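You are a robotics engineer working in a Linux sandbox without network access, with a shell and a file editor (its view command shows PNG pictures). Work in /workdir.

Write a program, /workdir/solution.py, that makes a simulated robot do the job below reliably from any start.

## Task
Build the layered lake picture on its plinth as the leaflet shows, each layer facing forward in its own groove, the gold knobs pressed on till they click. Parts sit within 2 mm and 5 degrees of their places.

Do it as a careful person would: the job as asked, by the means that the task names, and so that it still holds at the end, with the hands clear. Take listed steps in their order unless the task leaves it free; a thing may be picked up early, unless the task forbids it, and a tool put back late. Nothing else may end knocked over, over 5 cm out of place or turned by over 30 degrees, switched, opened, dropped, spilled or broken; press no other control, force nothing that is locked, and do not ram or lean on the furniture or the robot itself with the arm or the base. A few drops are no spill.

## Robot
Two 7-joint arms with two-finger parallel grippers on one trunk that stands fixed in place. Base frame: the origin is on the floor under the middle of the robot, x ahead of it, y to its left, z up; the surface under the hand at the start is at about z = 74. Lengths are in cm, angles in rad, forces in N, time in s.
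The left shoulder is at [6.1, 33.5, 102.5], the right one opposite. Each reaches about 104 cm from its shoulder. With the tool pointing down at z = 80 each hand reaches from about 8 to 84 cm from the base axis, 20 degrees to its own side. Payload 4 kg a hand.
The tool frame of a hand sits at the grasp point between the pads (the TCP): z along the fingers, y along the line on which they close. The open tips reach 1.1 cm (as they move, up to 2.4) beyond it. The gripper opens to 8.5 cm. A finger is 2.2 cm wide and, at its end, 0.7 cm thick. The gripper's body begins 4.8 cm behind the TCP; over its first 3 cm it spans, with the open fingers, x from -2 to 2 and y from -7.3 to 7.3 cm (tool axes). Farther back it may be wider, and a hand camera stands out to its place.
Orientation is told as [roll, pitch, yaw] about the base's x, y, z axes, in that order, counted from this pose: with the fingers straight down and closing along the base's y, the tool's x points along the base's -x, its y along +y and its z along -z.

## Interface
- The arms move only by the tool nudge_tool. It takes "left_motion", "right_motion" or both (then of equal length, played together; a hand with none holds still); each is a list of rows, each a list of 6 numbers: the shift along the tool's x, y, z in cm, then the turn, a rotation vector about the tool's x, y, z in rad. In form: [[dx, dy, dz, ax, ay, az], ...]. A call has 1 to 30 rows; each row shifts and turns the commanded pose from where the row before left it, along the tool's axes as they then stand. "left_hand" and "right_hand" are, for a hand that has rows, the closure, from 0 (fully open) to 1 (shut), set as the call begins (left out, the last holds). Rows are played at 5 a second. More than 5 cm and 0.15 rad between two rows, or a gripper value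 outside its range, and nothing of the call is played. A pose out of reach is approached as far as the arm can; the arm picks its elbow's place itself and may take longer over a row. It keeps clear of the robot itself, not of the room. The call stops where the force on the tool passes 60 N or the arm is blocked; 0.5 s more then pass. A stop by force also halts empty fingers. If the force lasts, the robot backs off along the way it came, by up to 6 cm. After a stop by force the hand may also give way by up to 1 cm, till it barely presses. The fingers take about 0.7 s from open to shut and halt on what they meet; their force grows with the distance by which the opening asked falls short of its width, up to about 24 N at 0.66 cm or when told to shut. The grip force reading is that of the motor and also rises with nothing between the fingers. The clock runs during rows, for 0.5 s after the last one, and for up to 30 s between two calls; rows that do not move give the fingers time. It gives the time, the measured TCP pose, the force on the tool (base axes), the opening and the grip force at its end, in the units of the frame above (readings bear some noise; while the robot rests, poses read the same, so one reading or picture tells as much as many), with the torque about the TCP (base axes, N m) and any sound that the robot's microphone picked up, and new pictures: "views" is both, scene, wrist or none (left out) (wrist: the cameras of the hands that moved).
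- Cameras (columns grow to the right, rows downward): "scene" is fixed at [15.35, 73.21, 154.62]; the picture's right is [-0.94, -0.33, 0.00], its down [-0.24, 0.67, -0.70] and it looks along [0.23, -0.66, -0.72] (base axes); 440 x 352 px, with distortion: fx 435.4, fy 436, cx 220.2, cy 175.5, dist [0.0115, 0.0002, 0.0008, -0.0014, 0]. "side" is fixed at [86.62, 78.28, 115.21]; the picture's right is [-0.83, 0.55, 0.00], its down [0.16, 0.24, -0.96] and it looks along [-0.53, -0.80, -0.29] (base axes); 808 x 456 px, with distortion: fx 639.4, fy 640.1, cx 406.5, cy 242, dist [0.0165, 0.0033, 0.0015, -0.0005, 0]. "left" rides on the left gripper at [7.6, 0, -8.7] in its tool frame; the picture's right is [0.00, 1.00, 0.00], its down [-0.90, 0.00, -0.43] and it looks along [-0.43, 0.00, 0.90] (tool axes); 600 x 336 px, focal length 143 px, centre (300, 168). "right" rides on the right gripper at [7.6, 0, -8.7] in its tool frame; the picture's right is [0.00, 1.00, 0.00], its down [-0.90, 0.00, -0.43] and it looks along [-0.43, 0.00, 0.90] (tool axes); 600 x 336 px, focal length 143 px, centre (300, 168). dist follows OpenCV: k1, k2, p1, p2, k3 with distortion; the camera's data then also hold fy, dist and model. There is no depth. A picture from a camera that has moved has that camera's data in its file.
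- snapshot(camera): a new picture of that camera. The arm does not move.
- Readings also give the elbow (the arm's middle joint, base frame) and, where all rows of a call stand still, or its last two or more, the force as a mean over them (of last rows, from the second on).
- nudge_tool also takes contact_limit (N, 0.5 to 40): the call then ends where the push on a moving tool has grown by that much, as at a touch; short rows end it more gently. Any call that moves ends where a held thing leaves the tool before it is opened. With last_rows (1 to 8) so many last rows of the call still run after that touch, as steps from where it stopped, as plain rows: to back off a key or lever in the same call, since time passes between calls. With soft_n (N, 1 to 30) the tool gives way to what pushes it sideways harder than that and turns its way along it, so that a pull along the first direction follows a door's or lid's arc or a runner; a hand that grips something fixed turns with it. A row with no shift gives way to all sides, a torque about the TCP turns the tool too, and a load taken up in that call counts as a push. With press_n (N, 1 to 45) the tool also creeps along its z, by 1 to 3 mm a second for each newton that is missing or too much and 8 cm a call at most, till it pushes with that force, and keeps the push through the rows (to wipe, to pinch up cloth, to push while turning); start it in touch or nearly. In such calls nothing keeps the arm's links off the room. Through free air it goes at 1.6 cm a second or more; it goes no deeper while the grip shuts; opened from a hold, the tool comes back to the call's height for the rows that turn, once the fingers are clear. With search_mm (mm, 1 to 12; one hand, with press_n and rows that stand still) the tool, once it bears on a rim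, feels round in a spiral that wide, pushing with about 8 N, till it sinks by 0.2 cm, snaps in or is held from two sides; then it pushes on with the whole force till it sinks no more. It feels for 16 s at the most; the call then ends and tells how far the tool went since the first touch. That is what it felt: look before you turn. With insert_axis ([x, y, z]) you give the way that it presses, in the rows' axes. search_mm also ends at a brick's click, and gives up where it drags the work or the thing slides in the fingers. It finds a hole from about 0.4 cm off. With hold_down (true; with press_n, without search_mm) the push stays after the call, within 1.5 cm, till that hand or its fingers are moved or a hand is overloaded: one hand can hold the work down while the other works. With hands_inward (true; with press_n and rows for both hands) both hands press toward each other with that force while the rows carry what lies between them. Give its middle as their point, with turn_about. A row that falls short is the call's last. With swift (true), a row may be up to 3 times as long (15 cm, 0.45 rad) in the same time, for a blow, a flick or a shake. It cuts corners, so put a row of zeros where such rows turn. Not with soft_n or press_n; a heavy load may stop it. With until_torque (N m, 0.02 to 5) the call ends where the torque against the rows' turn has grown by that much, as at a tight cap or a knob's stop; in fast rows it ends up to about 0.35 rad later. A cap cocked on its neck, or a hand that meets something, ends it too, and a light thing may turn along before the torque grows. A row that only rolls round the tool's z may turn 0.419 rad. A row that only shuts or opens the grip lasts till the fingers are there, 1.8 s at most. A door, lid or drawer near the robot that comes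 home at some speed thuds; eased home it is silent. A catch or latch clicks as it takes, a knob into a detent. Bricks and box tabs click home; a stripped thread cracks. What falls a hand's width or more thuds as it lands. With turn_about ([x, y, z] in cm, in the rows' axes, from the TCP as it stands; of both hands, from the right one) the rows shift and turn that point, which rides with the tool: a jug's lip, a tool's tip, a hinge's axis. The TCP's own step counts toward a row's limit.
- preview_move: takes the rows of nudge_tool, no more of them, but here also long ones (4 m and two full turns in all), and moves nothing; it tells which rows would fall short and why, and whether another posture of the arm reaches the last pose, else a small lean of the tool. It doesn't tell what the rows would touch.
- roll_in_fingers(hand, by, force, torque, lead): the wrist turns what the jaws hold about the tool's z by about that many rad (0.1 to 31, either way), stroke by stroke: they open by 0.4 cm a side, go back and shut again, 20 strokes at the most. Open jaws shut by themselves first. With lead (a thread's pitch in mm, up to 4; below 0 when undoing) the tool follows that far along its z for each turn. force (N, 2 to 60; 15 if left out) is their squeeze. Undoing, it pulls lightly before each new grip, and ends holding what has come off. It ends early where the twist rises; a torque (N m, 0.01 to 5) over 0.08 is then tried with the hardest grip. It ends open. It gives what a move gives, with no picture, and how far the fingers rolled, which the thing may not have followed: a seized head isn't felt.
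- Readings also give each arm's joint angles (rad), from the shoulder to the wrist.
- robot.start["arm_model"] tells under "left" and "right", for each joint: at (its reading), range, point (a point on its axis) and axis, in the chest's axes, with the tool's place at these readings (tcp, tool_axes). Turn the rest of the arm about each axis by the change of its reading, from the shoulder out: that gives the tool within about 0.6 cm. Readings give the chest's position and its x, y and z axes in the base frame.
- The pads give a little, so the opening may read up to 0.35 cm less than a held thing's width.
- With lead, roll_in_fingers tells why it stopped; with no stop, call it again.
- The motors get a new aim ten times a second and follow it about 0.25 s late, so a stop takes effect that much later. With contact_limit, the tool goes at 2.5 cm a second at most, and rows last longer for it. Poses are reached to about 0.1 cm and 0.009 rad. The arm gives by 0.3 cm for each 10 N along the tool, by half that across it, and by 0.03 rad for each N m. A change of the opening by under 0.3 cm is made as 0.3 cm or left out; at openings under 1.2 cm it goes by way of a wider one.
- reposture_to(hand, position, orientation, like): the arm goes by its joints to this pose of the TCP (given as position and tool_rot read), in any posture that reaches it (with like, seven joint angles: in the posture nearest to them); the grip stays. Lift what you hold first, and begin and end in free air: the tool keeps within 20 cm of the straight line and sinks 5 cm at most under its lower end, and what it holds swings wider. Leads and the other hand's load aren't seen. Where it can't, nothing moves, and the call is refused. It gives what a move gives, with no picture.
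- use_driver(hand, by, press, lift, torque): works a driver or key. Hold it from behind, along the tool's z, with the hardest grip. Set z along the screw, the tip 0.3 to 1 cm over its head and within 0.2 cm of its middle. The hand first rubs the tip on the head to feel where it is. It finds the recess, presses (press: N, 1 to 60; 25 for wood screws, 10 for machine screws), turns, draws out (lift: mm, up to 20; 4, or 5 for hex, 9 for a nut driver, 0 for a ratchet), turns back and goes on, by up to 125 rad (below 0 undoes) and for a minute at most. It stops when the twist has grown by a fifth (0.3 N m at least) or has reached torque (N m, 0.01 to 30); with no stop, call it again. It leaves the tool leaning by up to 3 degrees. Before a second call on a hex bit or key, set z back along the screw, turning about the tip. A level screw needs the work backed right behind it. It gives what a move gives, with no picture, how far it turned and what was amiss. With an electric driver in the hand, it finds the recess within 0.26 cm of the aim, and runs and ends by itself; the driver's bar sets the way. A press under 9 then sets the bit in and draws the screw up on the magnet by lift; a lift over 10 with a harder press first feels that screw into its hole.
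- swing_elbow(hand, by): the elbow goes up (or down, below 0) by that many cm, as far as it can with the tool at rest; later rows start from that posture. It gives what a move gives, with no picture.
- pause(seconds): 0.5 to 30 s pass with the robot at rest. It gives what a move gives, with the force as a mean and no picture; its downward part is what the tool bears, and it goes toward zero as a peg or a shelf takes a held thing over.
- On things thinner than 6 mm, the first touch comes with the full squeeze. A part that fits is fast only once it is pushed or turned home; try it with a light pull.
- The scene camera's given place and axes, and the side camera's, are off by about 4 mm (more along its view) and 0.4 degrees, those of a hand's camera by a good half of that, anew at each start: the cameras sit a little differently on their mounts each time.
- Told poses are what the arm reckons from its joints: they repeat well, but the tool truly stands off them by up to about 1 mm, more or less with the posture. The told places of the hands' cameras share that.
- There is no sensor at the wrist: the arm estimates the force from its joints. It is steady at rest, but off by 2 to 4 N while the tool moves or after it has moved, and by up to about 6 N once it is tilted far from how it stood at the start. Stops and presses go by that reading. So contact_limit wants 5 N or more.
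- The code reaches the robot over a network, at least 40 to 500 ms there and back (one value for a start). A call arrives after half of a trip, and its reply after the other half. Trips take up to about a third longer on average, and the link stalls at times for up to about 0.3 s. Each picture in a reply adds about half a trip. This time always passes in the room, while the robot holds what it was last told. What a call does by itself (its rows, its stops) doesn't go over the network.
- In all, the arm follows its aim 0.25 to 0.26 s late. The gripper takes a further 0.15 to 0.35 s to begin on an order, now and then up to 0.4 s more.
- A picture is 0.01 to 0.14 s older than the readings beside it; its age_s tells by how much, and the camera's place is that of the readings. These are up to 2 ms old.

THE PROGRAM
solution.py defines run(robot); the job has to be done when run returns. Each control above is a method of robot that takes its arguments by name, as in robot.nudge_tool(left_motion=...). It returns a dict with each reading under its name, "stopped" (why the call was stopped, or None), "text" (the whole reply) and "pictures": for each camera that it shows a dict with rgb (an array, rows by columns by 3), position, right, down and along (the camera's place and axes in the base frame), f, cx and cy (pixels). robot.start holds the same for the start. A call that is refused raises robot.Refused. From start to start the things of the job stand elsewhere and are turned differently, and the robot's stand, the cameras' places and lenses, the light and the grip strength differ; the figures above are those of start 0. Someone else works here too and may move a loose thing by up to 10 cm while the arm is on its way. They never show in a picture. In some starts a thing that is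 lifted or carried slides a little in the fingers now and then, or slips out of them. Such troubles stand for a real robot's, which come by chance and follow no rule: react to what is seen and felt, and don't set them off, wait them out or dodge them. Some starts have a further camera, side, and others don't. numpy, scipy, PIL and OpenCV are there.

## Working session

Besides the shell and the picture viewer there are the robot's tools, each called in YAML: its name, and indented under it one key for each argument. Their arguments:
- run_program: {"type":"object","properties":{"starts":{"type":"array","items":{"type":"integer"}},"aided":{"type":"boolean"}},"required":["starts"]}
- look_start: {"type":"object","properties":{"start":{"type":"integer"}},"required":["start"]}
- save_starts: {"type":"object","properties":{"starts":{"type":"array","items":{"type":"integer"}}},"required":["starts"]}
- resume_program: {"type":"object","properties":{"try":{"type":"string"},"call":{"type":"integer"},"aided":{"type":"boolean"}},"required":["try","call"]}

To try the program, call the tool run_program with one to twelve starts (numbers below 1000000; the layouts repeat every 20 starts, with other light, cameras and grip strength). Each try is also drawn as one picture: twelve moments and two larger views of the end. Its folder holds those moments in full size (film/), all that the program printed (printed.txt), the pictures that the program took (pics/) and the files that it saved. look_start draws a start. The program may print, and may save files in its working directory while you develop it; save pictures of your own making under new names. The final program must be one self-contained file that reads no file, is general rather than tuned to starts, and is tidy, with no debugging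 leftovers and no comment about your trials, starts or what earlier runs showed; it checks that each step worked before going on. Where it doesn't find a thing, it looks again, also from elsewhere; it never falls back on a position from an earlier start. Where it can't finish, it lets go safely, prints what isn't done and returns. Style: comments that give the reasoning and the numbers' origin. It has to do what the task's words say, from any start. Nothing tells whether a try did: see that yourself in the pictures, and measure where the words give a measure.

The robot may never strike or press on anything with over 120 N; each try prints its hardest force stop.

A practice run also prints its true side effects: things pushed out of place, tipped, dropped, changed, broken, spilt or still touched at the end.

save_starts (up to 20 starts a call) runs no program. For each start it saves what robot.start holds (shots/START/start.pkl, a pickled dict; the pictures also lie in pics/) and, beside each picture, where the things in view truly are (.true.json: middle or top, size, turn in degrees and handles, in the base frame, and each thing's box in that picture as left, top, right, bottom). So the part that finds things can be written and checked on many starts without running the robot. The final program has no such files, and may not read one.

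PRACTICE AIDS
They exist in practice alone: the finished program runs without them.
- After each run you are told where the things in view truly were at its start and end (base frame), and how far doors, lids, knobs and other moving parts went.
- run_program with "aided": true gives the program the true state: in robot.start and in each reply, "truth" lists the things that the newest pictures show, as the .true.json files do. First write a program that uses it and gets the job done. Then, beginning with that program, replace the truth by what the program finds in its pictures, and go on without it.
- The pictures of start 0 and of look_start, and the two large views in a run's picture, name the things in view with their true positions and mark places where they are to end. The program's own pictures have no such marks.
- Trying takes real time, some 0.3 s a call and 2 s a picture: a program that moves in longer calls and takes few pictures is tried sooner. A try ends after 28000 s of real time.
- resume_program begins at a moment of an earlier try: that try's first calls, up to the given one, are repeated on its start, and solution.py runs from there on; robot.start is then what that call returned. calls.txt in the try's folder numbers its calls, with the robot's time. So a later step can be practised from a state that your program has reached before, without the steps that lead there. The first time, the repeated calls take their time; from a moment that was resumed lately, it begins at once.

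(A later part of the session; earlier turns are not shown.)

```bash
cd /workdir; cat src/e_plan.py src/f_small.py
```

```text
# ---------------------------------------------------------------- the table from above

TABLE = 74.0                    # its height, from the robot's description
BOARD = (14.0, 12.5, 0.8)       # half sizes and thickness of the two white boards
CELL = 0.3
GRID = np.stack(np.meshgrid(np.arange(10, 85, CELL), np.arange(-66, 54, CELL), indexing="ij"), -1)


def level(z):
    return np.concatenate([GRID, np.full(GRID.shape[:2] + (1,), float(z))], -1)


def footprint(pose, half_x, half_y):
    local = (GRID - pose.p[:2]) @ pose.R[:2, :2]
    return (np.abs(local) < [half_x, half_y]).all(-1)


def near(point, radius):
    return np.linalg.norm(GRID - point[:2], axis=-1) < radius


def plan(view, image, z):
    """A picture's values as they would lie on a level plane; nan where that isn't in sight."""
    pixels = view.pixels(level(z))
    tips = view.pixels(view.tool([1.1, 0, 2.7]))[1]
    values = view.sample(pixels, np.asarray(image, np.float32))
    values[~view.inside(pixels) | (pixels[..., 1] > tips)] = np.nan
    return values


def tint(rgb):
    """Log red over green, log blue over green, log green: light only shifts the last."""
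    logs = np.log(np.asarray(rgb, np.float32) + 4)
    return np.stack([logs[..., 0] - logs[..., 1], logs[..., 2] - logs[..., 1], logs[..., 1]], -1)


def table_tint(view):
    """The table's tint: the greener of the two big pale surfaces, table and boards."""
    seen = plan(view, tint(cv2.blur(view.rgb, (3, 3))), TABLE)[GRID[..., 0] > 20]
    seen = seen[(np.abs(seen[:, :2]) < 0.3).all(1) & (seen[:, 2] > 4.2)]
    if len(seen) < 1000:
        raise Trouble("the table isn't in sight")
    return np.median(seen[seen[:, 0] < np.percentile(seen[:, 0], 15) + 0.04], 0)


class Colours:
    """What a picture's pixels are made of, judged against the table's tint."""

    def __init__(self, rgb, table):
        self.base, self.tint = table, tint(rgb) - table
        self.red, self.blue, self.light = np.moveaxis(self.tint, -1, 0)
        self.glare = rgb[..., 1] > 228          # only a sunlit board is this bright; it loses its tint
        self.strength = np.hypot(self.red - 0.06, self.blue + 0.02)
        self.hue = np.degrees(np.arctan2(self.blue + 0.02, self.red - 0.06))

    def dyed(self, low, high, strength):
        return ((self.hue - low) % 360 < high - low) & (self.strength > strength)

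    @property
    def plain(self):                # bare table or board, in light or in shade
        return (self.strength < 0.15) & (self.light > -0.8)

    @property
    def table(self):
        return self.plain & (self.red < 0.04) & ~self.glare

    @property
    def wood(self):
        return self.dyed(-60, -25, 0.19)

    @property
    def teal(self):
        return (self.red < -0.05) & (np.abs(self.blue) < 0.25) & ((self.light < -0.15) | (self.blue - self.red > 0.2))


def search(score, inner, outer, yaws=np.arange(0, 180, 3), within=None):
    """The level pose at which a shape fits a score map best, and how well (1 at most).

    inner and outer are rectangles (x, y, half x, half y). The score should be 1 in the
    inner ones and -1 in what the outer ones add to them.
    """
    score = np.nan_to_num(score).astype(np.float32)
    size = int(max(np.hypot(abs(x) + a, abs(y) + b) for x, y, a, b in outer) / CELL) + 1
    steps = np.arange(-size, size + 1) * CELL
    offsets = np.stack(np.meshgrid(steps, steps, indexing="ij"), -1)
    within = np.ones(score.shape, bool) if within is None else within
    rows, columns = np.nonzero(within)
    crop = tuple(slice(max(0, i.min() - size), i.max() + size + 1) for i in (rows, columns))
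    best = (-np.inf,)
    for yaw in np.radians(yaws):
        local = offsets @ about_z(yaw)[:2, :2]

        def cover(rectangles):
            return np.max([np.clip((r[2:] - np.abs(local - r[:2])) / CELL + 0.5, 0, 1).prod(-1)
                           for r in np.array(rectangles)], 0)

        core = cover(inner)
        rim = np.maximum(cover(outer) - core, 0)
        kernel = (core / core.sum() - rim / rim.sum()) / 2
        fit = cv2.filter2D(score[crop], -1, kernel.astype(np.float32), borderType=cv2.BORDER_CONSTANT)
        fit[~within[crop]] = -1
        at = np.unravel_index(fit.argmax(), fit.shape)
        if fit[at] > best[0]:
            best = (float(fit[at]), GRID[crop][at], yaw)
    return flat(*best[1], TABLE, best[2]), best[0]


def agreed(maps):
    """The least of several maps, each counting only where it shows something."""
    return np.fmin.reduce(maps)


def find_plinth(views, near_to=None):
    """The plinth by its wooden top; which way it faces is left open."""
    score = agreed([plan(v, v.colours.wood * 1.0 - v.colours.plain, TABLE + PLINTH[2]) for v in views])
    pose, fit = search(score, [(0, 0, *PLINTH[:2])], [(0, 0, PLINTH[0] + 1.8, PLINTH[1] + 1.8)],
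                       within=None if near_to is None else near(near_to, 14))
    return pose.raised(PLINTH[2]), fit


def find_board(views, within):
    """A white board, with its long sides' axis as x. What stands on it counts for nothing."""
    score = agreed([plan(v, v.colours.plain * 1.0 - 2 * v.colours.table, TABLE + BOARD[2]) for v in views])
    pose, fit = search(score, [(0, 0, *BOARD[:2])], [(0, 0, BOARD[0] + 1.5, BOARD[1] + 1.5)], within=within)
    return pose.raised(BOARD[2]), fit


def find_leaflet(view, middle):
    """A frame 1.2 cm before the leaflet's foot, its x toward it: the bare table ends there, beyond the boards' middle."""
    strip = np.array([[x, y, 0] for x in (-1.2, -0.6, 0.6, 1.2) for y in range(-14, 15)])
    bare = view.colours.table.astype(np.float32)

    def contrast(foot):
        points = foot(strip)
        return 2 * np.mean(view.sample(view.pixels(points)[None], bare) * view.shows(points) * -np.sign(strip[:, 0]))

    feet = [flat(middle[0] + x, middle[1], TABLE, yaw) for x in np.arange(16, 28, 0.5) for yaw in np.arange(-9, 10) * 0.04]
    foot = max(feet, key=contrast)
    # If it doesn't show, it is taken to stand as near as the boards allow.
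    return (foot if contrast(foot) > 0.5 else feet[9]) * Pose([-1.2, 0, 0])


def find_sides(views, within):
    """Sides standing in their holders: a teal top, either side of the pin, over a dark column."""
    top = TABLE + PLINTH[2] + PANEL[2]
    maps = [np.nan_to_num(plan(v, ndimage.binary_dilation(v.colours.teal), top - 0.1)) for v in views]
    maps += [plan(v, ~v.colours.plain | (v.colours.light < -0.25), top - down) for v in views for down in (4, 8)]
    score, found = 2 * agreed(maps) - 1, []
    within = within & ndimage.binary_dilation(score > 0, iterations=8)
    while within.any() and len(found) < 2:
        pose, fit = search(score, [(0, s * 1.9, PANEL[0], 1.1) for s in (-1, 1)],
                           [(0, s * 2.5, PANEL[0] + 1.2, 1.7) for s in (-1, 1)], np.arange(0, 180, 3), within)
        if fit < 0.35:
            break
        within &= ~near(pose.p, 5)
        pose = pose.raised(PLINTH[2])
        # The grooves are on the side where the ribs' wood shows beside the teal.
        ribs = np.array([[0.8, y, PANEL[2] - 0.1] for y in np.arange(-2.8, 2.9, 0.2) if abs(y) > 1])
        ways = [pose, pose * flat(0, 0, 0, np.pi)]
        reds = [sum(v.sample(v.pixels(way(ribs)), v.colours.red).mean() for v in views) for way in ways]
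        note("  side", pose.p, "%.2f" % fit, np.array(reds))
        found.append(ways[int(np.argmax(reds))])
    return found


def find_plate(views, away):
    """The top plate by its wooden frame round a plain window."""
    score = agreed([plan(v, v.colours.wood * 1.0 - v.colours.plain, TABLE + 2.0) for v in views])
    (x, y, _), (a, b) = PLATE, WINDOW
    bars = [(0, s * (y + b) / 2, x, (y - b) / 2) for s in (-1, 1)]
    bars += [(s * (x + a) / 2, 0, (x - a) / 2, y) for s in (-1, 1)]
    return search(score, bars, [(0, 0, x + 1.2, y + 1.2)], within=~away)


def find_rack(views, slots, board):
    """The rack by the top edges of the layers that still stand in these slots (-3 to 3)."""
    top = TABLE + BOARD[2] + LAYER[2]
    score = 2 * agreed([plan(v, ~v.colours.plain, top - 0.1) for v in views]) - 1
    # The layers stand along the board's short sides, their fronts toward the robot.
    yaw = np.degrees(board.yaw + np.pi / 2) % 180 - 180
    pose, fit = search(score, [(0, RACK_PITCH * k, LAYER[0], 0.25) for k in slots],
                       [(0, RACK_PITCH * k, LAYER[0] + 1.5, 1.3) for k in slots],
                       yaw + np.arange(-6, 6.1, 1.5), near(board.p, 1.8))
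    return pose.raised(BOARD[2]), fit


def layer_tint(views, pose):
    """The tint of a layer's top bar, from the views that see it from aside."""
    samples = []
    for view in views:
        eye = pose.inv(view.camera.p)
        bar = pose([[x, np.sign(eye[1]) * LAYER[1], LAYER[2] - 0.45] for x in np.arange(-6, 6.1, 0.5)])
        seen = view.shows(bar)
        if seen.sum() > 8:
            samples.append((abs(eye[1]) / eye[2], np.median(view.sample(view.pixels(bar[seen]), view.colours.tint), 0)))
    if not samples:
        raise Trouble("a layer isn't in sight")
    return max(samples, key=lambda sample: sample[0])[1]


# ---------------------------------------------------------------- knobs and roses

def rings(profile, n=24):
    """Points on circles about the z axis, one circle for each (radius, height)."""
    angle = np.arange(n) * 2 * np.pi / n
    return np.concatenate([np.c_[r * np.cos(angle), r * np.sin(angle), np.full(n, z)] for r, z in profile])


def along(axis, p=(0, 0, 0)):
    """A frame with this z axis and a level y axis."""
    heading, tilt = np.arctan2(axis[1], axis[0]), np.arccos(np.clip(axis[2], -1, 1))
    return Pose(p, about_z(heading) @ turn([0, tilt, 0]))


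PEG = 1.3                                                 # the length of a rose's peg
LEVELS = TABLE + np.array([0, BOARD[2], PLINTH[2]])       # what a small part may rest on


class Knob:
    """A round part's frame lies at the end that goes first onto its seat; z runs to its top."""
    name, hues = "gold knob", (-95, -58)
    width, height = 1.9, 2.0            # between the pads; from end to end
    middle = 1.0                        # height of the coloured body's middle
    body = rings([(0.95, 0), (0.95, 1.7), (0.86, 1.91), (0.65, 2.0)])
    blur = np.full(len(body), 0.04)     # how far the outline may stray from these points
    peg, solid = None, body
    flank = (0.0, 1.8)                  # from where to where the pads can bear on it
    rests = ((0, 0), (90, 0))           # how it can safely be put down: its tilt, and how far it is left to drop
    tilts = (0, 90, 180)                # the ways in which it can rest on a level top
    propped = ()                        # those in which it can lean on a board's edge
    ready = (0,)                        # those from which it can be taken to its seat: here, deep in the pads


class PinkRose:
    name, hues = "pink rose", (0, 50)
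    width, height, middle = 2.2, 2.6, 1.9
    body = rings([(0.88, 1.3), (1.15, 2.3), (0.6, 2.6)])
    blur = np.repeat([0.04, 0.15, 0.15], 24)        # the disc under the petals is truly round
    peg = rings([(0.29, 0), (0.29, 1.3)], 8)
    solid = np.r_[peg, rings([(0.88, 1.3), (1.1, 1.5), (1.1, 2.6)])]
    flank = (1.5, 2.6)
    rests = ((62, 0), (90, 0), (90, 0.6), (102, 0.3))       # tilted further, it rolls back on its head
    tilts = ready = (0, 62, 90, 152, 180)
    propped = (35,)


class GreenRose(PinkRose):
    name, hues = "green rose", (-100, -62)


class Outline:
    """The blob of a small part's colour round a point in a picture, enlarged for finer edges."""
    ZOOM = 3
    WAYS = rings([(1, 0)])[:, :2]

    def __init__(self, view, point, kind, table):
        self.view = view
        self.scale = self.ZOOM * view.f / view.camera.inv(point)[2]        # enlarged pixels per cm
        half = int(3.6 * self.scale)
        self.corner = view.pixels(point) - half / self.ZOOM
        steps = np.arange(2 * half + 1) / self.ZOOM
        self.colours = Colours(view.sample(self.corner + np.stack(np.meshgrid(steps, steps), -1)), table)
        self.wood = self.colours.dyed(-62, -20, 0.16)
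        dyed = ndimage.binary_opening(self.colours.dyed(*kind.hues, 0.24), iterations=2)
        blobs, _ = ndimage.label(ndimage.binary_closing(dyed, iterations=2))
        rows, columns = np.indices(blobs.shape)
        shares = np.bincount(blobs[np.hypot(rows - half, columns - half) < 1.6 * self.scale])
        shares[0] = 0
        self.mask = ndimage.binary_fill_holes(blobs == shares.argmax()) & (shares.max() > 0)
        self.area = self.mask.sum() / self.scale ** 2
        if self.mask.any():
            self.reach = (np.argwhere(self.mask)[:, ::-1] @ self.WAYS.T).max(0) + 0.5

    def pixels(self, points):
        return (self.view.pixels(points) - self.corner) * self.ZOOM

    def drawn(self, points):
        hull = cv2.convexHull(np.round(self.pixels(points) * 16).astype(np.int32))
        return cv2.fillConvexPoly(np.zeros(self.mask.shape, np.uint8), hull, 1, shift=4) > 0

    def equations(self, pose, kind):
        """For each way out of the blob: how a shift moves the model's outline, and how far it has to go."""
        world = pose(kind.body)
        reach = self.pixels(world) @ self.WAYS.T
        outermost = reach.argmax(0)
        middle = pose([0, 0, kind.middle])
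        slopes = (self.pixels(middle + 0.01 * np.eye(3)) - self.pixels(middle)) / 0.01
        return np.c_[self.WAYS @ slopes.T, self.reach - reach.max(0)] / (kind.blur[outermost, None] * self.scale)

    def mismatch(self, pose, kind):
        """The area (square cm) on which picture and model disagree, less what speaks for the model."""
        body = self.drawn(pose(kind.body))
        wrong = (body ^ self.mask).sum() / self.scale ** 2
        facing = unit(pose.p - self.view.camera.p) @ pose.R[:, 2]       # 1 if the lower end faces the camera
        if kind.peg is None:
            # A knob's hole is far darker than the face round it.
            hole, face = (np.median(self.view.sample(self.pixels(pose(rings([(r, 0)], 8))), self.colours.light))
                          for r in (0.12, 0.68))
            return wrong - 4 * max(facing - 0.1, 0) * (min(face - hole, 1.0) - 0.3)
        # A peg is a thin strip of wood. Wood that goes on beside it is the ground; wood amid the flower can only be the peg.
        free = ~body | (facing > 0)
        peg = self.drawn(pose(kind.peg)) & free
        beside = self.drawn(pose(kind.peg * [2.6, 2.6, 1])) & free & ~peg
        core = self.drawn(pose(0.75 * kind.body + 0.25 * kind.middle * UP)) & ~peg
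        bare, excused, along_it, beside, amid = (pixels.sum() / self.scale ** 2 for pixels in (
            peg & ~self.wood, peg & self.wood & (body ^ self.mask), peg & self.wood, beside & self.wood, core & self.wood))
        return wrong - excused + 2 * bare + 2 * min(beside - along_it, 0.2) + 6 * amid


def fit_small(outlines, kind, middle, axis):
    """The pose with this axis that fits the outlines best."""
    pose = along(axis, middle - kind.middle * axis)
    for _ in range(3):
        rows = np.concatenate([outline.equations(pose, kind) for outline in outlines])
        weight = 1 / np.sqrt(1 + (rows[:, 3:] / 2) ** 2)
        pose = pose.shifted(np.linalg.lstsq(rows[:, :3] * weight, rows[:, 3] * weight[:, 0], rcond=0.02)[0])
    return pose


def lowest(pose, kind):
    return pose(kind.solid)[:, 2].min()


def pose_small(outlines, kind, middle):
    """Try the ways in which the part can rest. Returns the best pose, its cost and its lead over any unlike one."""
    def trial(tilt, heading):
        pose = fit_small(outlines, kind, middle, tilted(tilt, heading))
        afloat = max(np.abs(LEVELS - lowest(pose, kind)).min() - 0.3, 0)
        cost = np.mean([outline.mismatch(pose, kind) for outline in outlines]) + 2 * afloat + 0.2 * (tilt in kind.propped)
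        return cost, tilt, heading, pose

    trials = [trial(tilt, heading) for tilt in kind.tilts + kind.propped for heading in headings(tilt, 15)]
    _, tilt, heading, _ = min(trials, key=lambda t: t[0])
    cost, _, _, pose = min((trial(tilt, heading + more) for more in range(-9, 10, 3)), key=lambda t: t[0])
    rival = min(t[0] for t in trials if t[3].R[:, 2] @ pose.R[:, 2] < 0.5)
    return pose, cost, rival - cost


def goldness(outlines):
    """Above 0 for a knob, below for the green rose: their hues are close, but the knob is redder."""
    colours = np.concatenate([o.colours.tint[ndimage.binary_erosion(o.mask, iterations=5)] for o in outlines])
    bright = colours[colours[:, 2] >= np.median(colours[:, 2])]
    return np.median(bright[:, 0] + 0.2 * bright[:, 1]) - 0.11


def small_spots(view, kind, boxes, middle):
    """Where blobs of about this part's colour and size lie on the table, the likeliest first."""
    colours = view.colours
    blobs, _ = ndimage.label(ndimage.binary_opening(colours.dyed(*kind.hues, 0.25), np.ones((2, 2))))
    spots = []
    for number, window in enumerate(ndimage.find_objects(blobs), 1):
        pixels = np.argwhere(blobs[window] == number) + [window[0].start, window[1].start]
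        pixel = pixels.mean(0)[::-1]
        if view.rays(pixel)[2] > -0.2:
            continue
        point = view.on_level(pixel, TABLE + 1.7)
        area = len(pixels) * (view.camera.inv(point)[2] / view.f) ** 2
        if 1.2 < area < 12 and len(pixels) > 0.35 * blobs[window].size and view.shows(point[None], boxes, 0)[0]:
            red, blue, _ = np.median(colours.tint[tuple(pixels.T)], 0)
            gold = red + 0.2 * blue > 0.11
            other = kind is not PinkRose and gold != (kind is Knob)
            spots.append((np.linalg.norm(point[:2] - middle) + 25 * other, point))
    return [point for cost, point in sorted(spots, key=lambda spot: spot[0]) if cost < 75]


# ---------------------------------------------------------------- room for the gripper

def filled(low, high, spacing):
    """Points through a box and through its mirror image across the tool's y."""
    steps = [np.linspace(a, b, int(np.ceil((b - a) / spacing)) + 1) for a, b in zip(low, high)]
    points = np.stack(np.meshgrid(*steps), -1).reshape(-1, 3)
    return np.r_[points, points * [1, -1, 1]]


def finger_points(width, opening):
    """The pads and the links behind them, all the way from this opening to a part's width."""
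    near, far, tip = width / 2 + 0.1, opening / 2, finger_reach(width)
    return np.r_[filled([-1.1, near, tip - 2], [1.1, far + 0.66, tip], 0.7),
                 filled([-0.7, far + 1.35, tip - 2], [0.7, far + 1.35, tip - 0.65], 0.7)]


@cache
def body_points(opening):
    """The hand behind the fingers, from the description and from pictures of it.

    In turn: the linkage, which widens toward the body; the body; the camera and its arm; the box opposite;
    the shelf behind them; the wrist.
    """
    links = [filled([-1.9, 0, -1.3 - k], [1.9, min(opening / 2 + 2.2 + 0.75 * k, 7.3), -1.3 - k], 1.5) for k in (0, 1.2, 2.4, 3.6)]
    return np.concatenate([*links, filled([-2, 0, -9], [2, 7.3, -6], 2),
                           filled([6.2, 0, -11.8], [9.6, 1.5, -8.4], 2), filled([5, 0, -11.5], [5, 1, -10.5], 2),
                           filled([-5.7, 0, -12], [-3.5, 1.7, -8.3], 2), filled([4, 0, -16.5], [7.5, 4.6, -14.2], 2.5),
                           rings([(4.0, z) for z in (-10.2, -12, -14, -16)] + [(7, z) for z in range(-19, -38, -3)], 12)])


BODY = body_points(3.5)         # opened for a knob or a rose


def hand_boxes(tool, width):
    """The same as boxes, and the fingers, for a hand that holds something this wide."""
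    return [Box(tool, [-1.1, -width / 2 - 1.4, -1.3], [1.1, width / 2 + 1.4, finger_reach(width)]),
            Box(tool, [-2, -4.5, -4.8], [2, 4.5, -1.3]), Box(tool, [-2, -7.3, -8.5], [2, 7.3, -4.8]),
            Box(tool, [-5.6, -4.5, -17], [9.7, 4.5, -8.5]), Box(tool, [-7, -7, -38], [7, 7, -17])]


def clearance(points, boxes):
    return min(points[:, 2].min() - TABLE, *(box.distance(points).min() for box in boxes))


class Ground:
    """What the pictures show of the other loose things round a part, which lies within these points."""

    def __init__(self, views, points):
        self.maps = []
        for view in views:
            # 1 for bare ground, -1 for a thing, 0 for the part itself and for deep shade.
            colours = view.colours
            marks = np.float32(colours.strength < 0.15) * (colours.light > -1.6) - (colours.strength > 0.2)
            own = cv2.convexHull(np.round(view.pixels(points)).astype(np.int32))
            self.maps.append((view, cv2.fillConvexPoly(marks, own, 0)))

    def occupied(self, points):
        """How many points may lie in a thing: no picture shows bare ground behind them, and some show a thing."""
        points = points[points[:, 2] < TABLE + 3.5]
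        bare, thing = np.zeros((2, len(points)), bool)
        for view, marks in self.maps if len(points) else []:
            pixels = view.pixels(points)
            seen = view.sample(pixels[:, None], marks)[:, 0] * view.inside(pixels)
            bare |= seen > 0.5
            thing |= seen < -0.5
        return (thing & ~bare).sum()


def round_grips(kind, lean):
    """Tool poses in a round part's frame at this lean, each with its flaw: the less it holds, the more."""
    tip, grips = finger_reach(kind.width), []
    flank = np.linspace([0, 0, kind.flank[0]], [0, 0, kind.flank[1]], 20)
    for across in (0, 0.4, -0.4, 0.8, -0.8):
        for depth in np.arange(-0.3, 1.7, 0.15):
            grip = hand_down(flank.mean(0), 0, lean) * Pose([across, 0, depth - tip])
            local = grip.inv(flank)
            held = np.ptp(kind.flank) * ((np.abs(local[:, 0]) < 1.1) & (local[:, 2] < tip)).mean()
            if held > 0.55:
                grips.append((2 * (np.ptp(kind.flank) - held) - depth + abs(across), grip))
    return sorted(grips, key=lambda grip: grip[0])


def end_grips(yaw):
    """A lying knob can also be taken by its two ends, though only to be laid down elsewhere."""
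    middle = Pose([0, 0, Knob.middle], turn([0, np.pi / 2, 0]) @ about_z(yaw + np.pi / 2))
    return sorted(((1.5 - depth + abs(across), middle * Pose([across, 0, depth - finger_reach(Knob.height)]))
                   for depth in (0.7, 0.3) for across in (0, 0.4, -0.4, 0.8, -0.8)), key=lambda grip: grip[0])


def self_clear(tool):
    """Whether the wrist, 31 cm behind the TCP, stays well off the robot's trunk."""
    return tool([0, 0, -31])[0] > 17


def tilted(tilt, heading):
    """The direction that is tilted from the vertical by so many degrees, toward a heading."""
    return about_z(np.radians(heading)) @ turn([0, np.radians(tilt), 0]) @ UP


def headings(tilt, step=45):
    return range(0, 360 if 1 < tilt < 179 else 1, step)


def tilt_of(pose):
    return np.degrees(np.arccos(np.clip(pose.R[2, 2], -1, 1)))


def seen_shift(hand, view, kind, pose):
    """How far a small part is seen from this pose, across the line of sight; None if it isn't seen."""
    middle = pose([0, 0, kind.middle])
    outline = Outline(view, middle, kind, hand.table)
    return fit_small([outline], kind, middle, pose.R[:, 2]).p - pose.p if outline.area > 1 else None


def pattern(spacing, radius):
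    """Level shifts on a honeycomb, the nearest first."""
    steps = np.arange(-8, 9)
    points = [spacing * np.array([i + j / 2, j * np.sqrt(3) / 2, 0]) for i in steps for j in steps]
    return sorted((p for p in points if np.linalg.norm(p) < radius), key=lambda p: np.hypot(p[0], 1.3 * p[1]))
```

```bash
cd /workdir; cat src/g_fallen.py src/n_rescue.py
```

```text
# ---------------------------------------------------------------- fallen parts

X, Y = np.eye(3)[:2]
BACK = Pose([0, 0, -8])         # from a grip to the place from which the hand looks at it
SLACK = 0.5                     # by so much the ground may stop the fingertips short of a grip


def border(box, margin, spacing=2.0):
    """Points round a flat box's two long axes, halfway through it and this far outside it."""
    low, high = np.array(box, float)
    thin = np.argmin(high - low)
    middle, half = (low + high) / 2, np.diag((high - low) / 2 + margin)
    a, b = np.delete(half, thin, 0)
    corners = middle + np.array([a + b, a - b, -a - b, b - a])
    return np.concatenate([np.linspace(p, q, int(np.linalg.norm(q - p) / spacing) + 1, endpoint=False)
                           for p, q in zip(corners, np.roll(corners, -1, 0))])


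def box_edges(eye, box, cue, shown=lambda face: True):
    """The outline of those faces of a box that are in sight and shown: their long edges with any other face."""
    ends, edges = np.array(box), []
    for k in np.flatnonzero(ends[1] - ends[0] > 2):
        i, j = (k + 1) % 3, (k + 2) % 3
        for a, b in np.ndindex(2, 2):
            faces = (2 * a - 1) * np.eye(3)[i], (2 * b - 1) * np.eye(3)[j]
            seen = [(eye - ends[end]) @ face > 0 and shown(face) for end, face in zip((a, b), faces)]
            if seen[0] != seen[1]:
                line = ends + np.outer([0.3, -0.3], np.eye(3)[k])
                line[:, i], line[:, j] = ends[a, i], ends[b, j]
                edges.append(segment(*line, faces[int(seen[0])], cue, 0.12, 0.4))
    return edges


class Grip:
    """The tool's pose in a part's frame, the width between the pads, and a cost for what speaks against it."""

    def __init__(self, pose, width, flaw=0.0):
        self.pose, self.width, self.flaw = pose, width, flaw
        self.opening = 1.1 + 1.1 * width

    @property
    def fingers(self):
        """Points through the whole length of the fingers, in the tool's frame."""
        pads = finger_points(self.width, self.opening)
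        return np.r_[pads, pads - [0, 0, 1.8]]


def grips_at(point, inward, closing, width, depth, slants, flaw=0.0):
    """Grips over an edge: the pads' leading corner passes the point by depth."""
    return [Grip(Pose(point + (depth - 1.1 * abs(np.sin(slant))) * inward, np.c_[np.cross(y, inward), y, inward] @ turn([0, slant, 0]))
                 * Pose([0, 0, -finger_reach(width)]), width, flaw + 15 + 4 * abs(slant))
            for y in (closing, -closing) for slant in slants]


class Big:
    """A big part. inner points lie on it and outer ones beside it, as it is seen from any side.

    usual holds the grips in which it can be fitted. others(solid) gives those that only serve to hand
    it over; solid(points) tells what share of these points the pictures don't show to lie in a hole.
    """
    name, box, inner, outer, usual = "", None, None, None, []
    plain = 4                   # so many of the usual grips suit its place in the kit
    rise = 6.0                  # how high over its seat it is held for a look

    @property
    def middle(self):
        return np.mean(self.box, 0)

    @property
    def corners(self):
        return np.array(list(product(*zip(*self.box))))

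    def flipped(self, pose, axis):
        return pose * Pose(self.middle, turn(np.pi * axis)) * Pose(-self.middle)

    def on_table(self, pose):
        """The pose, raised if it was measured to reach into the table."""
        return pose.raised(max(TABLE - pose(self.corners)[:, 2].min(), 0))

    def edges(self, view, pose):
        return box_edges(pose.inv(view.camera.p), self.box, self.cue(view))


class Side(Big):
    name, box = "side", SIDE_BOX
    inner, outer = np.r_[border(box, -0.4), border(box, -1.8)], border(box, 0.7, 1.3)
    # The pads take the panel's back and the ribs, or, where the wrist can't turn so, its narrow ends.
    usual = [Grip(hand_down([RIB / 2, 0, PANEL[2] - 3.0 + finger_reach(width)], yaw), width, 15 * (width > 2))
             for yaw, width in ((np.pi / 2, 1.4), (-np.pi / 2, 1.4), (0, 6.0), (np.pi, 6.0))]

    @staticmethod
    def mask(colours):
        """The teal panel, or pale ribs with dark grooves between them."""
        grooves = ndimage.grey_closing(colours.light, 5) - colours.light > 0.3
        ribbed = ndimage.binary_opening(ndimage.binary_closing(grooves, np.ones((5, 5))), np.ones((7, 7)))
        return ndimage.binary_dilation(ribbed) | colours.teal

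    def edges(self, view, pose):
        """The outline of the teal faces; from over the ribs, that of the whole side against the pale ground."""
        eye = pose.inv(view.camera.p)
        if unit(eye - self.middle)[0] < 0.6:
            return box_edges(eye, (self.box[0], PANEL), lambda rgb: -3 * woodness(rgb), lambda face: face[0] < 1)
        edges = [edge for edge in box_edges(eye, self.box, lambda rgb: ink(rgb) / 2) if edge.points[:, 2].max() > 0]
        return edges + [segment([0.3, -1.5, -TENON], [0.3, 1.5, -TENON], -UP, ink, 0.24)]

    def faced(self, pose, views, _):
        """Of the four ways round, the one with teal on its back and the tenon's wood at its foot."""
        def share(view, points, mask):
            return view.sample(view.pixels(points), np.float32(mask)).mean() * view.shows(points).all()

        def merit(way):
            back = way([[-PANEL[0], y, z] for y in (-2, -1, 0, 1, 2) for z in (2, 4, 6, 8)])
            tenon = way([[0, y, -0.8] for y in (-1.5, -1.1, 1.1, 1.5)])
            return sum(unit(back.mean(0) - view.camera.p) @ way.R[:, 0] * (2 * share(view, back, view.colours.teal) - 1)
                       * view.shows(back).all() + share(view, tenon, view.colours.dyed(-70, -25, 0.15)) for view in views)

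        return max([pose] + [self.flipped(pose, axis) for axis in np.eye(3)], key=merit)

    def others(self, _):
        grips = []
        for z in (1.5, 3.5, 5.5):
            for sign in (-1, 1):
                middle = np.array([RIB / 2, 0, z])
                grips += grips_at(middle + 0.7 * sign * X, -sign * X, Y, 6.0, 1.3, (0, -0.5, 0.5))
                grips += grips_at(middle + PANEL[1] * sign * Y, -sign * Y, X, 1.4, 2.5, (0, -0.5, 0.5))
        return grips


class Layer(Big):
    box, rise = LAYER_BOX, PANEL[2] + 3.5
    # The top bar sits deep in the pads. A lean serves where the rack is too near for the elbow;
    # a shift toward the camera's side, or a shallow hold, where something is in the way.
    usual = [Grip(hand_down([-shift * np.cos(yaw), 0, LAYER[2] - depth], yaw, lean) * Pose([0, 0, -finger_reach(0)]),
                  2 * LAYER[1], flaw)
             for lean, depth, shift, flaw in ((0, 2.8, 0, 0), (0.45, 2.1, 0, 0), (0, 2.8, 3, 12), (0, 1.5, 0, 15))
             for yaw in (0, np.pi)]

    def __init__(self, name, colour, hues, band):
        """colour is its tint against the table's; up to the height band it is solid."""
        self.name, self.colour, self.hues, self.band = name, colour, hues, band
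        self.inner = np.r_[border(self.box, -0.4), [[x, 0, band - 0.5] for x in range(-4, 5, 2)]]
        self.outer = np.array([*border(self.box, 0.4), *([x, 0, 8] for x in range(-4, 5, 2) if band < 8)])

    def unlike(self, seen):
        """How far a tint is from its own; lightness counts less, as it depends on the shade."""
        return np.linalg.norm((seen - self.colour) * [1, 1, 0.3], axis=-1)

    def cue(self, view):
        """Its own colour, so that a bar's inner edge isn't taken for the outer one."""
        return lambda rgb: -self.unlike(tint(rgb) - view.colours.base)

    def mask(self, colours):
        if self.hues:
            return colours.dyed(*self.hues, 0.27)
        # Grey, and darker than what lies either side of it; a shadow is wider.
        return (colours.strength < 0.2) & (colours.light < np.minimum(ndimage.grey_closing(colours.light, 35) - 0.35, -0.3))

    def faced(self, pose, _, last):
        """A layer falls on its lower edge and topples over that, so its length keeps its way."""
        even = not 1.5 < self.band < 8          # the outline doesn't tell top from bottom
        if pose.R[2, 2] < -0.3 or (even and pose.R[:, 2] @ (UP + 0.05 * (pose(self.middle) - last.p) * [1, 1, 0]) < 0):
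            pose = self.flipped(pose, X)
        return pose if pose.R[:, 0] @ last.R[:, 0] > 0 else self.flipped(pose, UP)

    def others(self, solid):
        """By its faces at any edge, or, with one finger through the cut-out, by a bar's two edges."""
        w, t, h = LAYER
        bar = 1.15 if self.band < 1.5 else 0.97
        rims = [(np.array([s * w, 0, z]), -s * X) for s in (-1, 1) for z in np.linspace(1.6, 8.5, 13)]
        rims += [(np.array([x, 0, h / 2 + s * h / 2]), -s * UP) for s in (-1, 1) for x in np.linspace(-5.4, 5.4, 9)]
        grips = []
        for point, inward in rims:
            grips += grips_at(point, inward, Y, 2 * t, 2.1, (0, -0.35, 0.35, -0.7, 0.7, -1.0, 1.0))
            finger = [point + (bar + a) * inward + b * np.cross(inward, Y) for a in (0.5, 1.1) for b in (-1, -0.3, 0.3, 1)]
            doubt = solid(np.array(finger)) if self.band < 8 else 1
            for sign in (-1, 1) if doubt <= 0.5 else ():
                middle = point + bar / 2 * inward + sign * t * Y
                grips += grips_at(middle, -sign * Y, inward, bar, 2 * t + 0.3, (0, -0.45, 0.45), 60 * doubt)
        return grips


# The leaflet's order, from the back to the front.
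LAYERS = [Layer("sky layer", (0.48, -0.67, -0.4), (-90, -53), 9.6),
          Layer("mountain layer", (0.2, 0.3, -0.8), (45, 90), 4.8),
          Layer("pines layer", (0.02, -0.03, -1.2), None, 3.9),
          Layer("lake layer", (-0.42, 0.43, -0.7), (120, 153), 3.4),
          Layer("boat layer", (0.85, -0.08, -0.95), (-25, 5), 2.0),
          Layer("reeds layer", (-0.15, -0.55, -0.4), (-140, -100), 1.7),
          Layer("window mount", (-0.27, 0.04, -1.15), (153, 195), 1.1)]


class Plate(Big):
    name, box, plain = "top plate", PLATE_BOX, 2
    inner = np.r_[border(box, -0.35), [[s * 6.0, y, -0.35] for s in (-1, 1) for y in (-1.5, 0, 1.5)]]
    outer = np.r_[border(box, 0.6), [[x, y, -0.35] for x in range(-4, 5, 2) for y in (-1, 1)]]
    # The pads take the long edges, and end 0.6 cm under the plate or on what it lies on.
    usual = [Grip(hand_down([0, 0, finger_reach(2 * PLATE[1]) - PLATE[2] - under], yaw), 2 * PLATE[1], 1 - under)
             for under in (0.6, 0.1) for yaw in (0, np.pi)]

    @staticmethod
    def mask(colours):
        return colours.wood

    def cue(self, view):
        return lambda rgb: 3 * woodness(rgb)

    def faced(self, pose, *_):
        return pose if pose.R[2, 2] > 0 else self.flipped(pose, X)

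    @staticmethod
    def others(_):
        """By its faces, at an end or at a long bar."""
        (x, y, t), slants = PLATE, (0, -0.5, 0.5, -0.9, 0.9)
        rims = [(np.array([s * x, 0, -t / 2]), -s * X) for s in (-1, 1)]
        rims += [(np.array([k * 6.6, s * y, -t / 2]), -s * Y) for s in (-1, 1) for k in (-1, 1)]
        return [grip for point, inward in rims for grip in grips_at(point, inward, UP, t, 2.2, slants)]


def stain(view, kind, boxes):
    """How many pixels each pixel is from the part's colour, below 0 within it; nan where these boxes are seen."""
    pixels = np.indices(view.rgb.shape[:2])[::-1].reshape(2, -1).T
    known = view.shows(view.on_level(pixels, TABLE), boxes, 0.3) & (view.rays(pixels)[:, 2] < -0.2)
    known = known.reshape(view.rgb.shape[:2])
    mask = ndimage.binary_opening(kind.mask(view.colours) & known, np.ones((2, 2)))
    blobs, _ = ndimage.label(mask)
    mask &= np.bincount(blobs.ravel())[blobs] > 40
    return np.float32(np.where(known, ndimage.distance_transform_edt(~mask) - ndimage.distance_transform_edt(mask), np.nan))


def find_fallen(views, stains, kind, centre, radius):
    """The pose of a big part that lies anyhow, and its cost: 0 is a perfect fit, 0.35 as good as none.

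    Many poses are tried, each with one axis level; the best breed, in ever finer steps.
    """
    points, count = np.float32(np.r_[kind.inner, kind.outer] - kind.middle), len(kind.inner)

    def costs(p, R, far):
        world = points @ np.float32(R).transpose(0, 2, 1) + np.float32(p)[:, None]
        total = np.maximum(TABLE - 0.7 - world[..., 2].min(1), 0)
        for view, pixels in zip(views, stains):
            away = view.sample(view.pixels(world), pixels) * np.linalg.norm(p - view.camera.p, axis=1)[:, None] / view.f
            cost = np.c_[np.clip((away[:, :count] + 0.2) / far, 0, 1), np.clip(0.3 - 1.5 * away[:, count:], 0, 0.6)]
            total = total + np.minimum(np.nan_to_num(cost, nan=0.35).mean(1), 0.42) / len(views)      # it may be hidden in one
        return total

    rng, n, brood = np.random.default_rng(0), 30000, 15
    rolled = np.array([np.roll(np.eye(3), k, 0) for k in range(3)])
    R = Rotation.from_euler("ZX", rng.uniform(-np.pi, np.pi, (n, 2))).as_matrix() @ rolled[rng.integers(3, size=n)]
    p = np.c_[centre[:2] + rng.uniform(-radius, radius, (n, 2)),
              TABLE + rng.exponential(2.0, n) - (R[:, 2] @ points[:count].T).min(1)]
    for size in 2.5 * 0.8 ** np.arange(16):
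        cost = costs(p, R, max(1.5 * size, 0.6))
        best = np.repeat(np.argsort(cost)[:250], brood)
        step = size * rng.normal(size=(len(best), 6)) * rng.random((len(best), 1))
        step[::brood] = 0
        p, R = p[best] + step[:, :3], R[best] @ Rotation.from_rotvec(step[:, 3:] / 5).as_matrix()
        R[1::brood] *= [1, -1, -1]          # one of each brood is turned end over end
    return Pose(p[0], R[0]) * Pose(-kind.middle), cost.min()

    # ---- big parts that have fallen

    def furniture(self):
        """What the gripper has to keep off at all times, the table aside."""
        x, y, z = PLINTH
        # The leaflet leans back by 35 degrees.
        return [Box(self.leaflet * Pose(R=turn([0, 0.6, 0])), [0, -32, 0], [30, 32, 32]),
                Box(self.plinth, [-x, -y, -z], [x, y, 0]),
                *(Box(self.rack_pose * Pose([0, RACK_PITCH * k, 0]), *RAILS) for k in range(-3, 4)),
                *(Box(board, np.negative(BOARD), [*BOARD[:2], 0]) for board in (self.board, self.rack_board)),
                Box(Pose([0, self.right.chain.wall, 0]), [0, -50, 0], [150, 0, 200]),
                *(Box(Pose(hand.chain.points[1]), [-9, -9, -40], [9, 9, 10]) for hand in (self.left, self.right))]

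    def standing(self, kind, part):
        """The big parts but this one. A layer on which it lies has been pushed over as far as its slot allows."""
        boxes = [Box(self.plinth * pose, low, high) for pose, low, high in self.built] + self.spare
        boxes += [Box(self.plinth * pose, [-0.4, -0.4, 0], [0.4, 0.4, PANEL[2] + PIN]) for pose, *_ in self.built[:2]]
        if not self.rack and len(self.built) < 3:
            return boxes + [Box(self.rack_pose, [-8, -13, 0], [8, 13, LAYER[2]])]
        for stand in (self.stand(layer) for layer in self.rack if layer is not kind):
            rim = stand.inv(part(border(kind.box, 0, 0.5)))
            across = np.sign(rim[:, 1].mean())
            touched = Box(Pose(), *LAYER_BOX).distance(rim).min() < 0.2
            boxes.append(Box(stand * leaning(across * touched), *LAYER_BOX))
        return boxes

    def seek(self, kind):
        """Find a big part that lies anyhow. Returns its pose, the pictures and their stains."""
        leaflet, *wooden = self.furniture()[:9]
        # What may have the part's colour is left out, and so is the floor before the table's edge.
        alike = [leaflet, Box(Pose([self.board.p[0] - 21, 0, TABLE]), [-200, -200, -1], [0, 200, 0.5])]
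        alike += [Box(self.plinth * pose, low, high) for pose, low, high in self.built[:2]]
        if not isinstance(kind, Layer):
            alike += self.standing(kind, self.last) + wooden * isinstance(kind, Plate)
        last = self.last(kind.middle)
        for place in [last] + sorted((self.board.p, self.plinth.p, self.rack_board.p), key=lambda p: np.linalg.norm(p - last)):
            for height, radius in ((22, 20), (17, 5)):
                hand, views = self.left if place[1] > 0 else self.right, []
                self.use(hand)
                for yaw, shift in ((0, -11), (0, 11), (np.pi / 2, 11), (np.pi / 2, -11)):
                    with suppress(Awkward):
                        views.append(self.look_down(hand, place + about_z(yaw) @ [0, shift, 0], TOP + height, [yaw, yaw + np.pi]))
                stains = [stain(view, kind, alike) for view in views]
                pose, cost = find_fallen(views, stains, kind, place, radius)
                note("  sought", kind.name, len(views), pose(kind.middle), "tilt %.0f cost %.2f" % (tilt_of(pose), cost))
                place = pose(kind.middle)
                if cost > 0.3 or len(views) < 2:
                    break
            else:
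                pose, fit = refine(views, kind.faced(pose, views, self.last), kind.edges, [0.3] * 3 + [0.06] * 3, (3, 2, 1.5))
                self.last = kind.on_table(pose)
                note("  found", views[-1].index, self.last(kind.middle), "tilt %.0f yaw %.0f" % (tilt_of(self.last), np.degrees(self.last.yaw)), fit.count, fit.sought)
                return self.last, views, stains
        raise Trouble("the %s isn't to be seen" % kind.name)

    def handover(self, giver, kind, grip, seats):
        """How the other hand can take a part over: (a cost, the part's pose, that hand's grip).

        The hands meet high before the robot in a V, each coming from its own side.
        """
        taker, options = self.other(giver), [(np.inf, None, None)]
        toward = np.sign(taker.chain.points[1][1]) * Y
        for other in kind.usual:
            a, b = grip.pose.R[:, 2], other.pose.R[:, 2]
            room = min(box.distance(other.pose(np.r_[BODY, other.fingers])).min() for box in hand_boxes(grip.pose, grip.width))
            if abs(a @ b) < 0.6 and room > 0.8:
                strain = self.strain(taker, kind, other, seats)
                R = np.c_[toward, -UP, np.cross(UP, toward)] @ np.array([unit(a - b), unit(a + b), unit(np.cross(a, b))])
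                for yaw in (0, 0.4, -0.4):
                    part = Pose([46, 0, TOP + 22], about_z(yaw) @ R) * Pose(-kind.middle)
                    effort = self.effort(giver, [part * grip.pose]) + self.effort(taker, [part * other.pose * BACK, part * other.pose])
                    options.append((0.1 * effort + 0.2 * strain + 3 * max(3 - room, 0) + 2 * abs(yaw) + other.flaw, part, other))
        return min(options, key=lambda option: option[0])

    def plan_rescue(self, kind, part, views, stains, boxes, seats):
        """The cheapest way to pick a part up: its cost, the hand, the grip, and the handover if one is needed."""
        def solid(points):          # judged from the two pictures that show them most squarely; what none shows counts half
            best = sorted(zip(views, stains), key=lambda seen: -abs(unit(part.inv(seen[0].camera.p) - points[0])[1]))
            seen = np.array([view.sample(view.pixels(part(points))[None], pixels)[0] for view, pixels in best])
            return np.mean([np.mean(away[:2] <= 0.5) if len(away) else 0.5 for away in (v[~np.isnan(v)] for v in seen.T)])

        ground, furniture, options = Ground(views, part(border(kind.box, 0.5))), self.furniture(), []
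        for grip in kind.usual + kind.others(solid):
            tool = part * grip.pose
            if tool.R[2, 2] > -0.25 or not self_clear(tool):
                continue
            fingers, body = tool(grip.fingers - [0, 0, SLACK]), tool(body_points(grip.opening))
            if clearance(body, boxes) < 0.5 or clearance(fingers, furniture) <= 0:
                continue
            # The standing parts are light and give way, so the fingers may graze one if there is no better way.
            crowd = sum(np.maximum(margin - box.distance(points), 0).sum()
                        for box in boxes for points, margin in ((fingers, 0.35), (body, 1.2)))
            tried = sum(np.linalg.norm(miss.p - tool.p) < 1.5 and miss.R[:, 2] @ tool.R[:, 2] > 0.9 for miss in self.misses)
            options.append((grip.flaw + 10 * crowd + 0.3 * ground.occupied(fingers) + 15 * (1 + tool.R[2, 2]) + 30 * tried, grip))
        best = (np.inf, None, None, None)
        for (cost, grip), hand in product(sorted(options, key=lambda option: option[0]), (self.left, self.right)):
            tool = part * grip.pose
            if cost < best[0] and hand.chain.ceiling(tool) > CLEAR:
                cost += 0.1 * self.effort(hand, [tool * BACK, tool])
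                if grip in kind.usual and self.strain(hand, kind, grip, seats) < np.inf:
                    best = min(best, (cost, hand, grip, None), key=lambda way: way[0])
                elif cost < best[0]:
                    more, *handover = self.handover(hand, kind, grip, seats)
                    best = min(best, (cost + more, hand, grip, handover), key=lambda way: way[0])
        note("  plan cost %.1f" % best[0], *(["FAIL"] if best[1] is None else [best[1].side, best[2].pose.p, best[2].pose.R[:, 2], best[2].width, "tilt %.0f" % (180 - tilt_of(part * best[2].pose)), best[3] and kind.usual.index(best[3][1])]))
        return best

    def plan_tip(self, part, boxes):
        """The hand, and the first and last pose, with which shut fingertips draw a standing layer's top into the open."""
        top, across = part([0, 0, LAYER[2]]), unit(part.R[:, 1] * [1, 1, 0])
        hull, options = np.r_[body_points(0), finger_points(0, 0.2)], [(np.inf, None)]
        for way, hand, yaw, lean, aside in product((across, -across), (self.left, self.right), (0, np.pi), (0, 0.3, -0.3), (0, 0.5, 0.9)):
            # The tips are 2.2 cm wide and need not be centred on the edge; of leaning ones, the lower corner bears.
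            first = hand_down(top + aside * way, np.arctan2(way[1], way[0]) + yaw, lean) * Pose([0, 0, -finger_reach(0)])
            last = first.shifted((3 + (part.p - top) @ way) * way)          # 3 cm past upright
            if (last.p - first.p) @ way > 1 and all(clearance(pose(hull), boxes) > 0.1 for pose in (first, last.raised(-1.5))):
                room = min(clearance(last([[0, 0, 3]]) + 2 * way, boxes), 4)
                options.append((0.1 * self.effort(hand, [first.raised(5), first, last]) + aside - room, (hand, first, last)))
        return min(options, key=lambda option: option[0])[1]

    def tip_over(self, hand, first, last):
        note("  tip", hand.side, first.p, last.p, "lean %.0f" % (180 - tilt_of(first)))
        self.use(hand)
        hand.travel(first.raised(5), CLEAR, 0)
        hand.move(first.raised(2.5))
        start = first.at_height(hand.touch(first.p[2] - 0.8))
        if start.p[2] < first.p[2] + 1:         # higher up, they have met something else
            hand.play(hand.line(start.shifted(last.p - first.p), 0.25), press_n=5, insert_axis=(first.R.T @ -UP).tolist())
        note("  tipped", start.p - first.p, hand.pose.p - last.p)
        hand.rise(5)

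    def take_up(self, hand, kind, part, grip, boxes):
        """Measure a big part from nearby, and grip it along the tool's axis. Returns its pose in the tool's frame."""
        views, hull = [], np.r_[body_points(grip.opening), grip.fingers]
        for y in (5, -5, 0):
            way = [part * grip.pose * BACK * Pose([0, share * y, 0]) for share in (1, 0.6, 0.3)]
            if not y or (self.effort(hand, way) < np.inf and all(clearance(pose(hull), boxes) > 1 for pose in way)):
                hand.travel(way[0], 0 if views else CLEAR + 8, grip.opening)
                views.append(hand.look())
        # Its height is the least sure, so the fit starts from two.
        part, fit = max((refine(views, part.raised(z), kind.edges, [0.3] * 3 + [0.05] * 3, (10, 6, 3, 1.5), lambda view: boxes)
                         for z in (0, 0.7)), key=lambda found: found[1].share)
        note("  near", len(views), views[-1].index, fit.x[:3], np.degrees(fit.x[3:]), fit.error[:3], fit.count, fit.sought)
        if fit.share < 0.4:
            raise Trouble("the %s isn't where it was" % kind.name)
        hand.move(part * grip.pose * Pose([0, 0, -5]))
        return self.close_on(hand, part, grip.pose, grip.width, SLACK + 0.2)

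    def rescue(self, kind, seats):
        """Pick a big part up from wherever it lies. Returns the hand that has it in a usual grip, and how."""
        part, views, stains = self.seek(kind)
        boxes = self.furniture() + self.standing(kind, part)
        cost, hand, grip, handover = self.plan_rescue(kind, part, views, stains, boxes, seats)
        # A layer that stands hard by the frame leaves no room for a finger; once it lies, its cut-out does.
        tip = cost > 65 and kind in LAYERS[1:] and tilt_of(part) < 35 and self.plan_tip(part, boxes)
        if tip:
            self.tip_over(*tip)
        if tip or cost == np.inf:
            raise Trouble("the %s can't be gripped as it lies" % kind.name)
        taker = self.other(hand)
        if handover and taker not in self.calibrated:
            self.use(taker)
        self.use(hand)
        self.misses.append(part * grip.pose)
        held = self.take_up(hand, kind, part, grip, boxes)
        hand.safe = CLEAR + 12
        hand.move((hand.aim.raised(3), 0.6))
        if not handover:
            return hand, held
        hand.travel(handover[0] * held.inv, hand.safe)
        self.parked.discard(taker)
        held = self.take_up(taker, kind, *handover, hand_boxes(hand.aim, grip.width))
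        # Should the part not go in, it is set down before the plinth or behind it, wherever there is more room.
        x, y, _ = self.plinth.p
        x += (12 + 5 * abs(self.plinth.R[0, 0])) * np.sign(self.leaflet.p[0] + 18 - 2 * x)
        self.last = Pose([x, y, TABLE - 1], self.plinth.R @ seats[0].R)
        taker.origin = self.last * held.inv, taker.origin[1]
        taker.safe, self.active = hand.safe, taker
        hand.let_go(grip.opening, 0)
        hand.move((hand.aim * BACK, 2))
        self.park(hand)
        return taker, held
```

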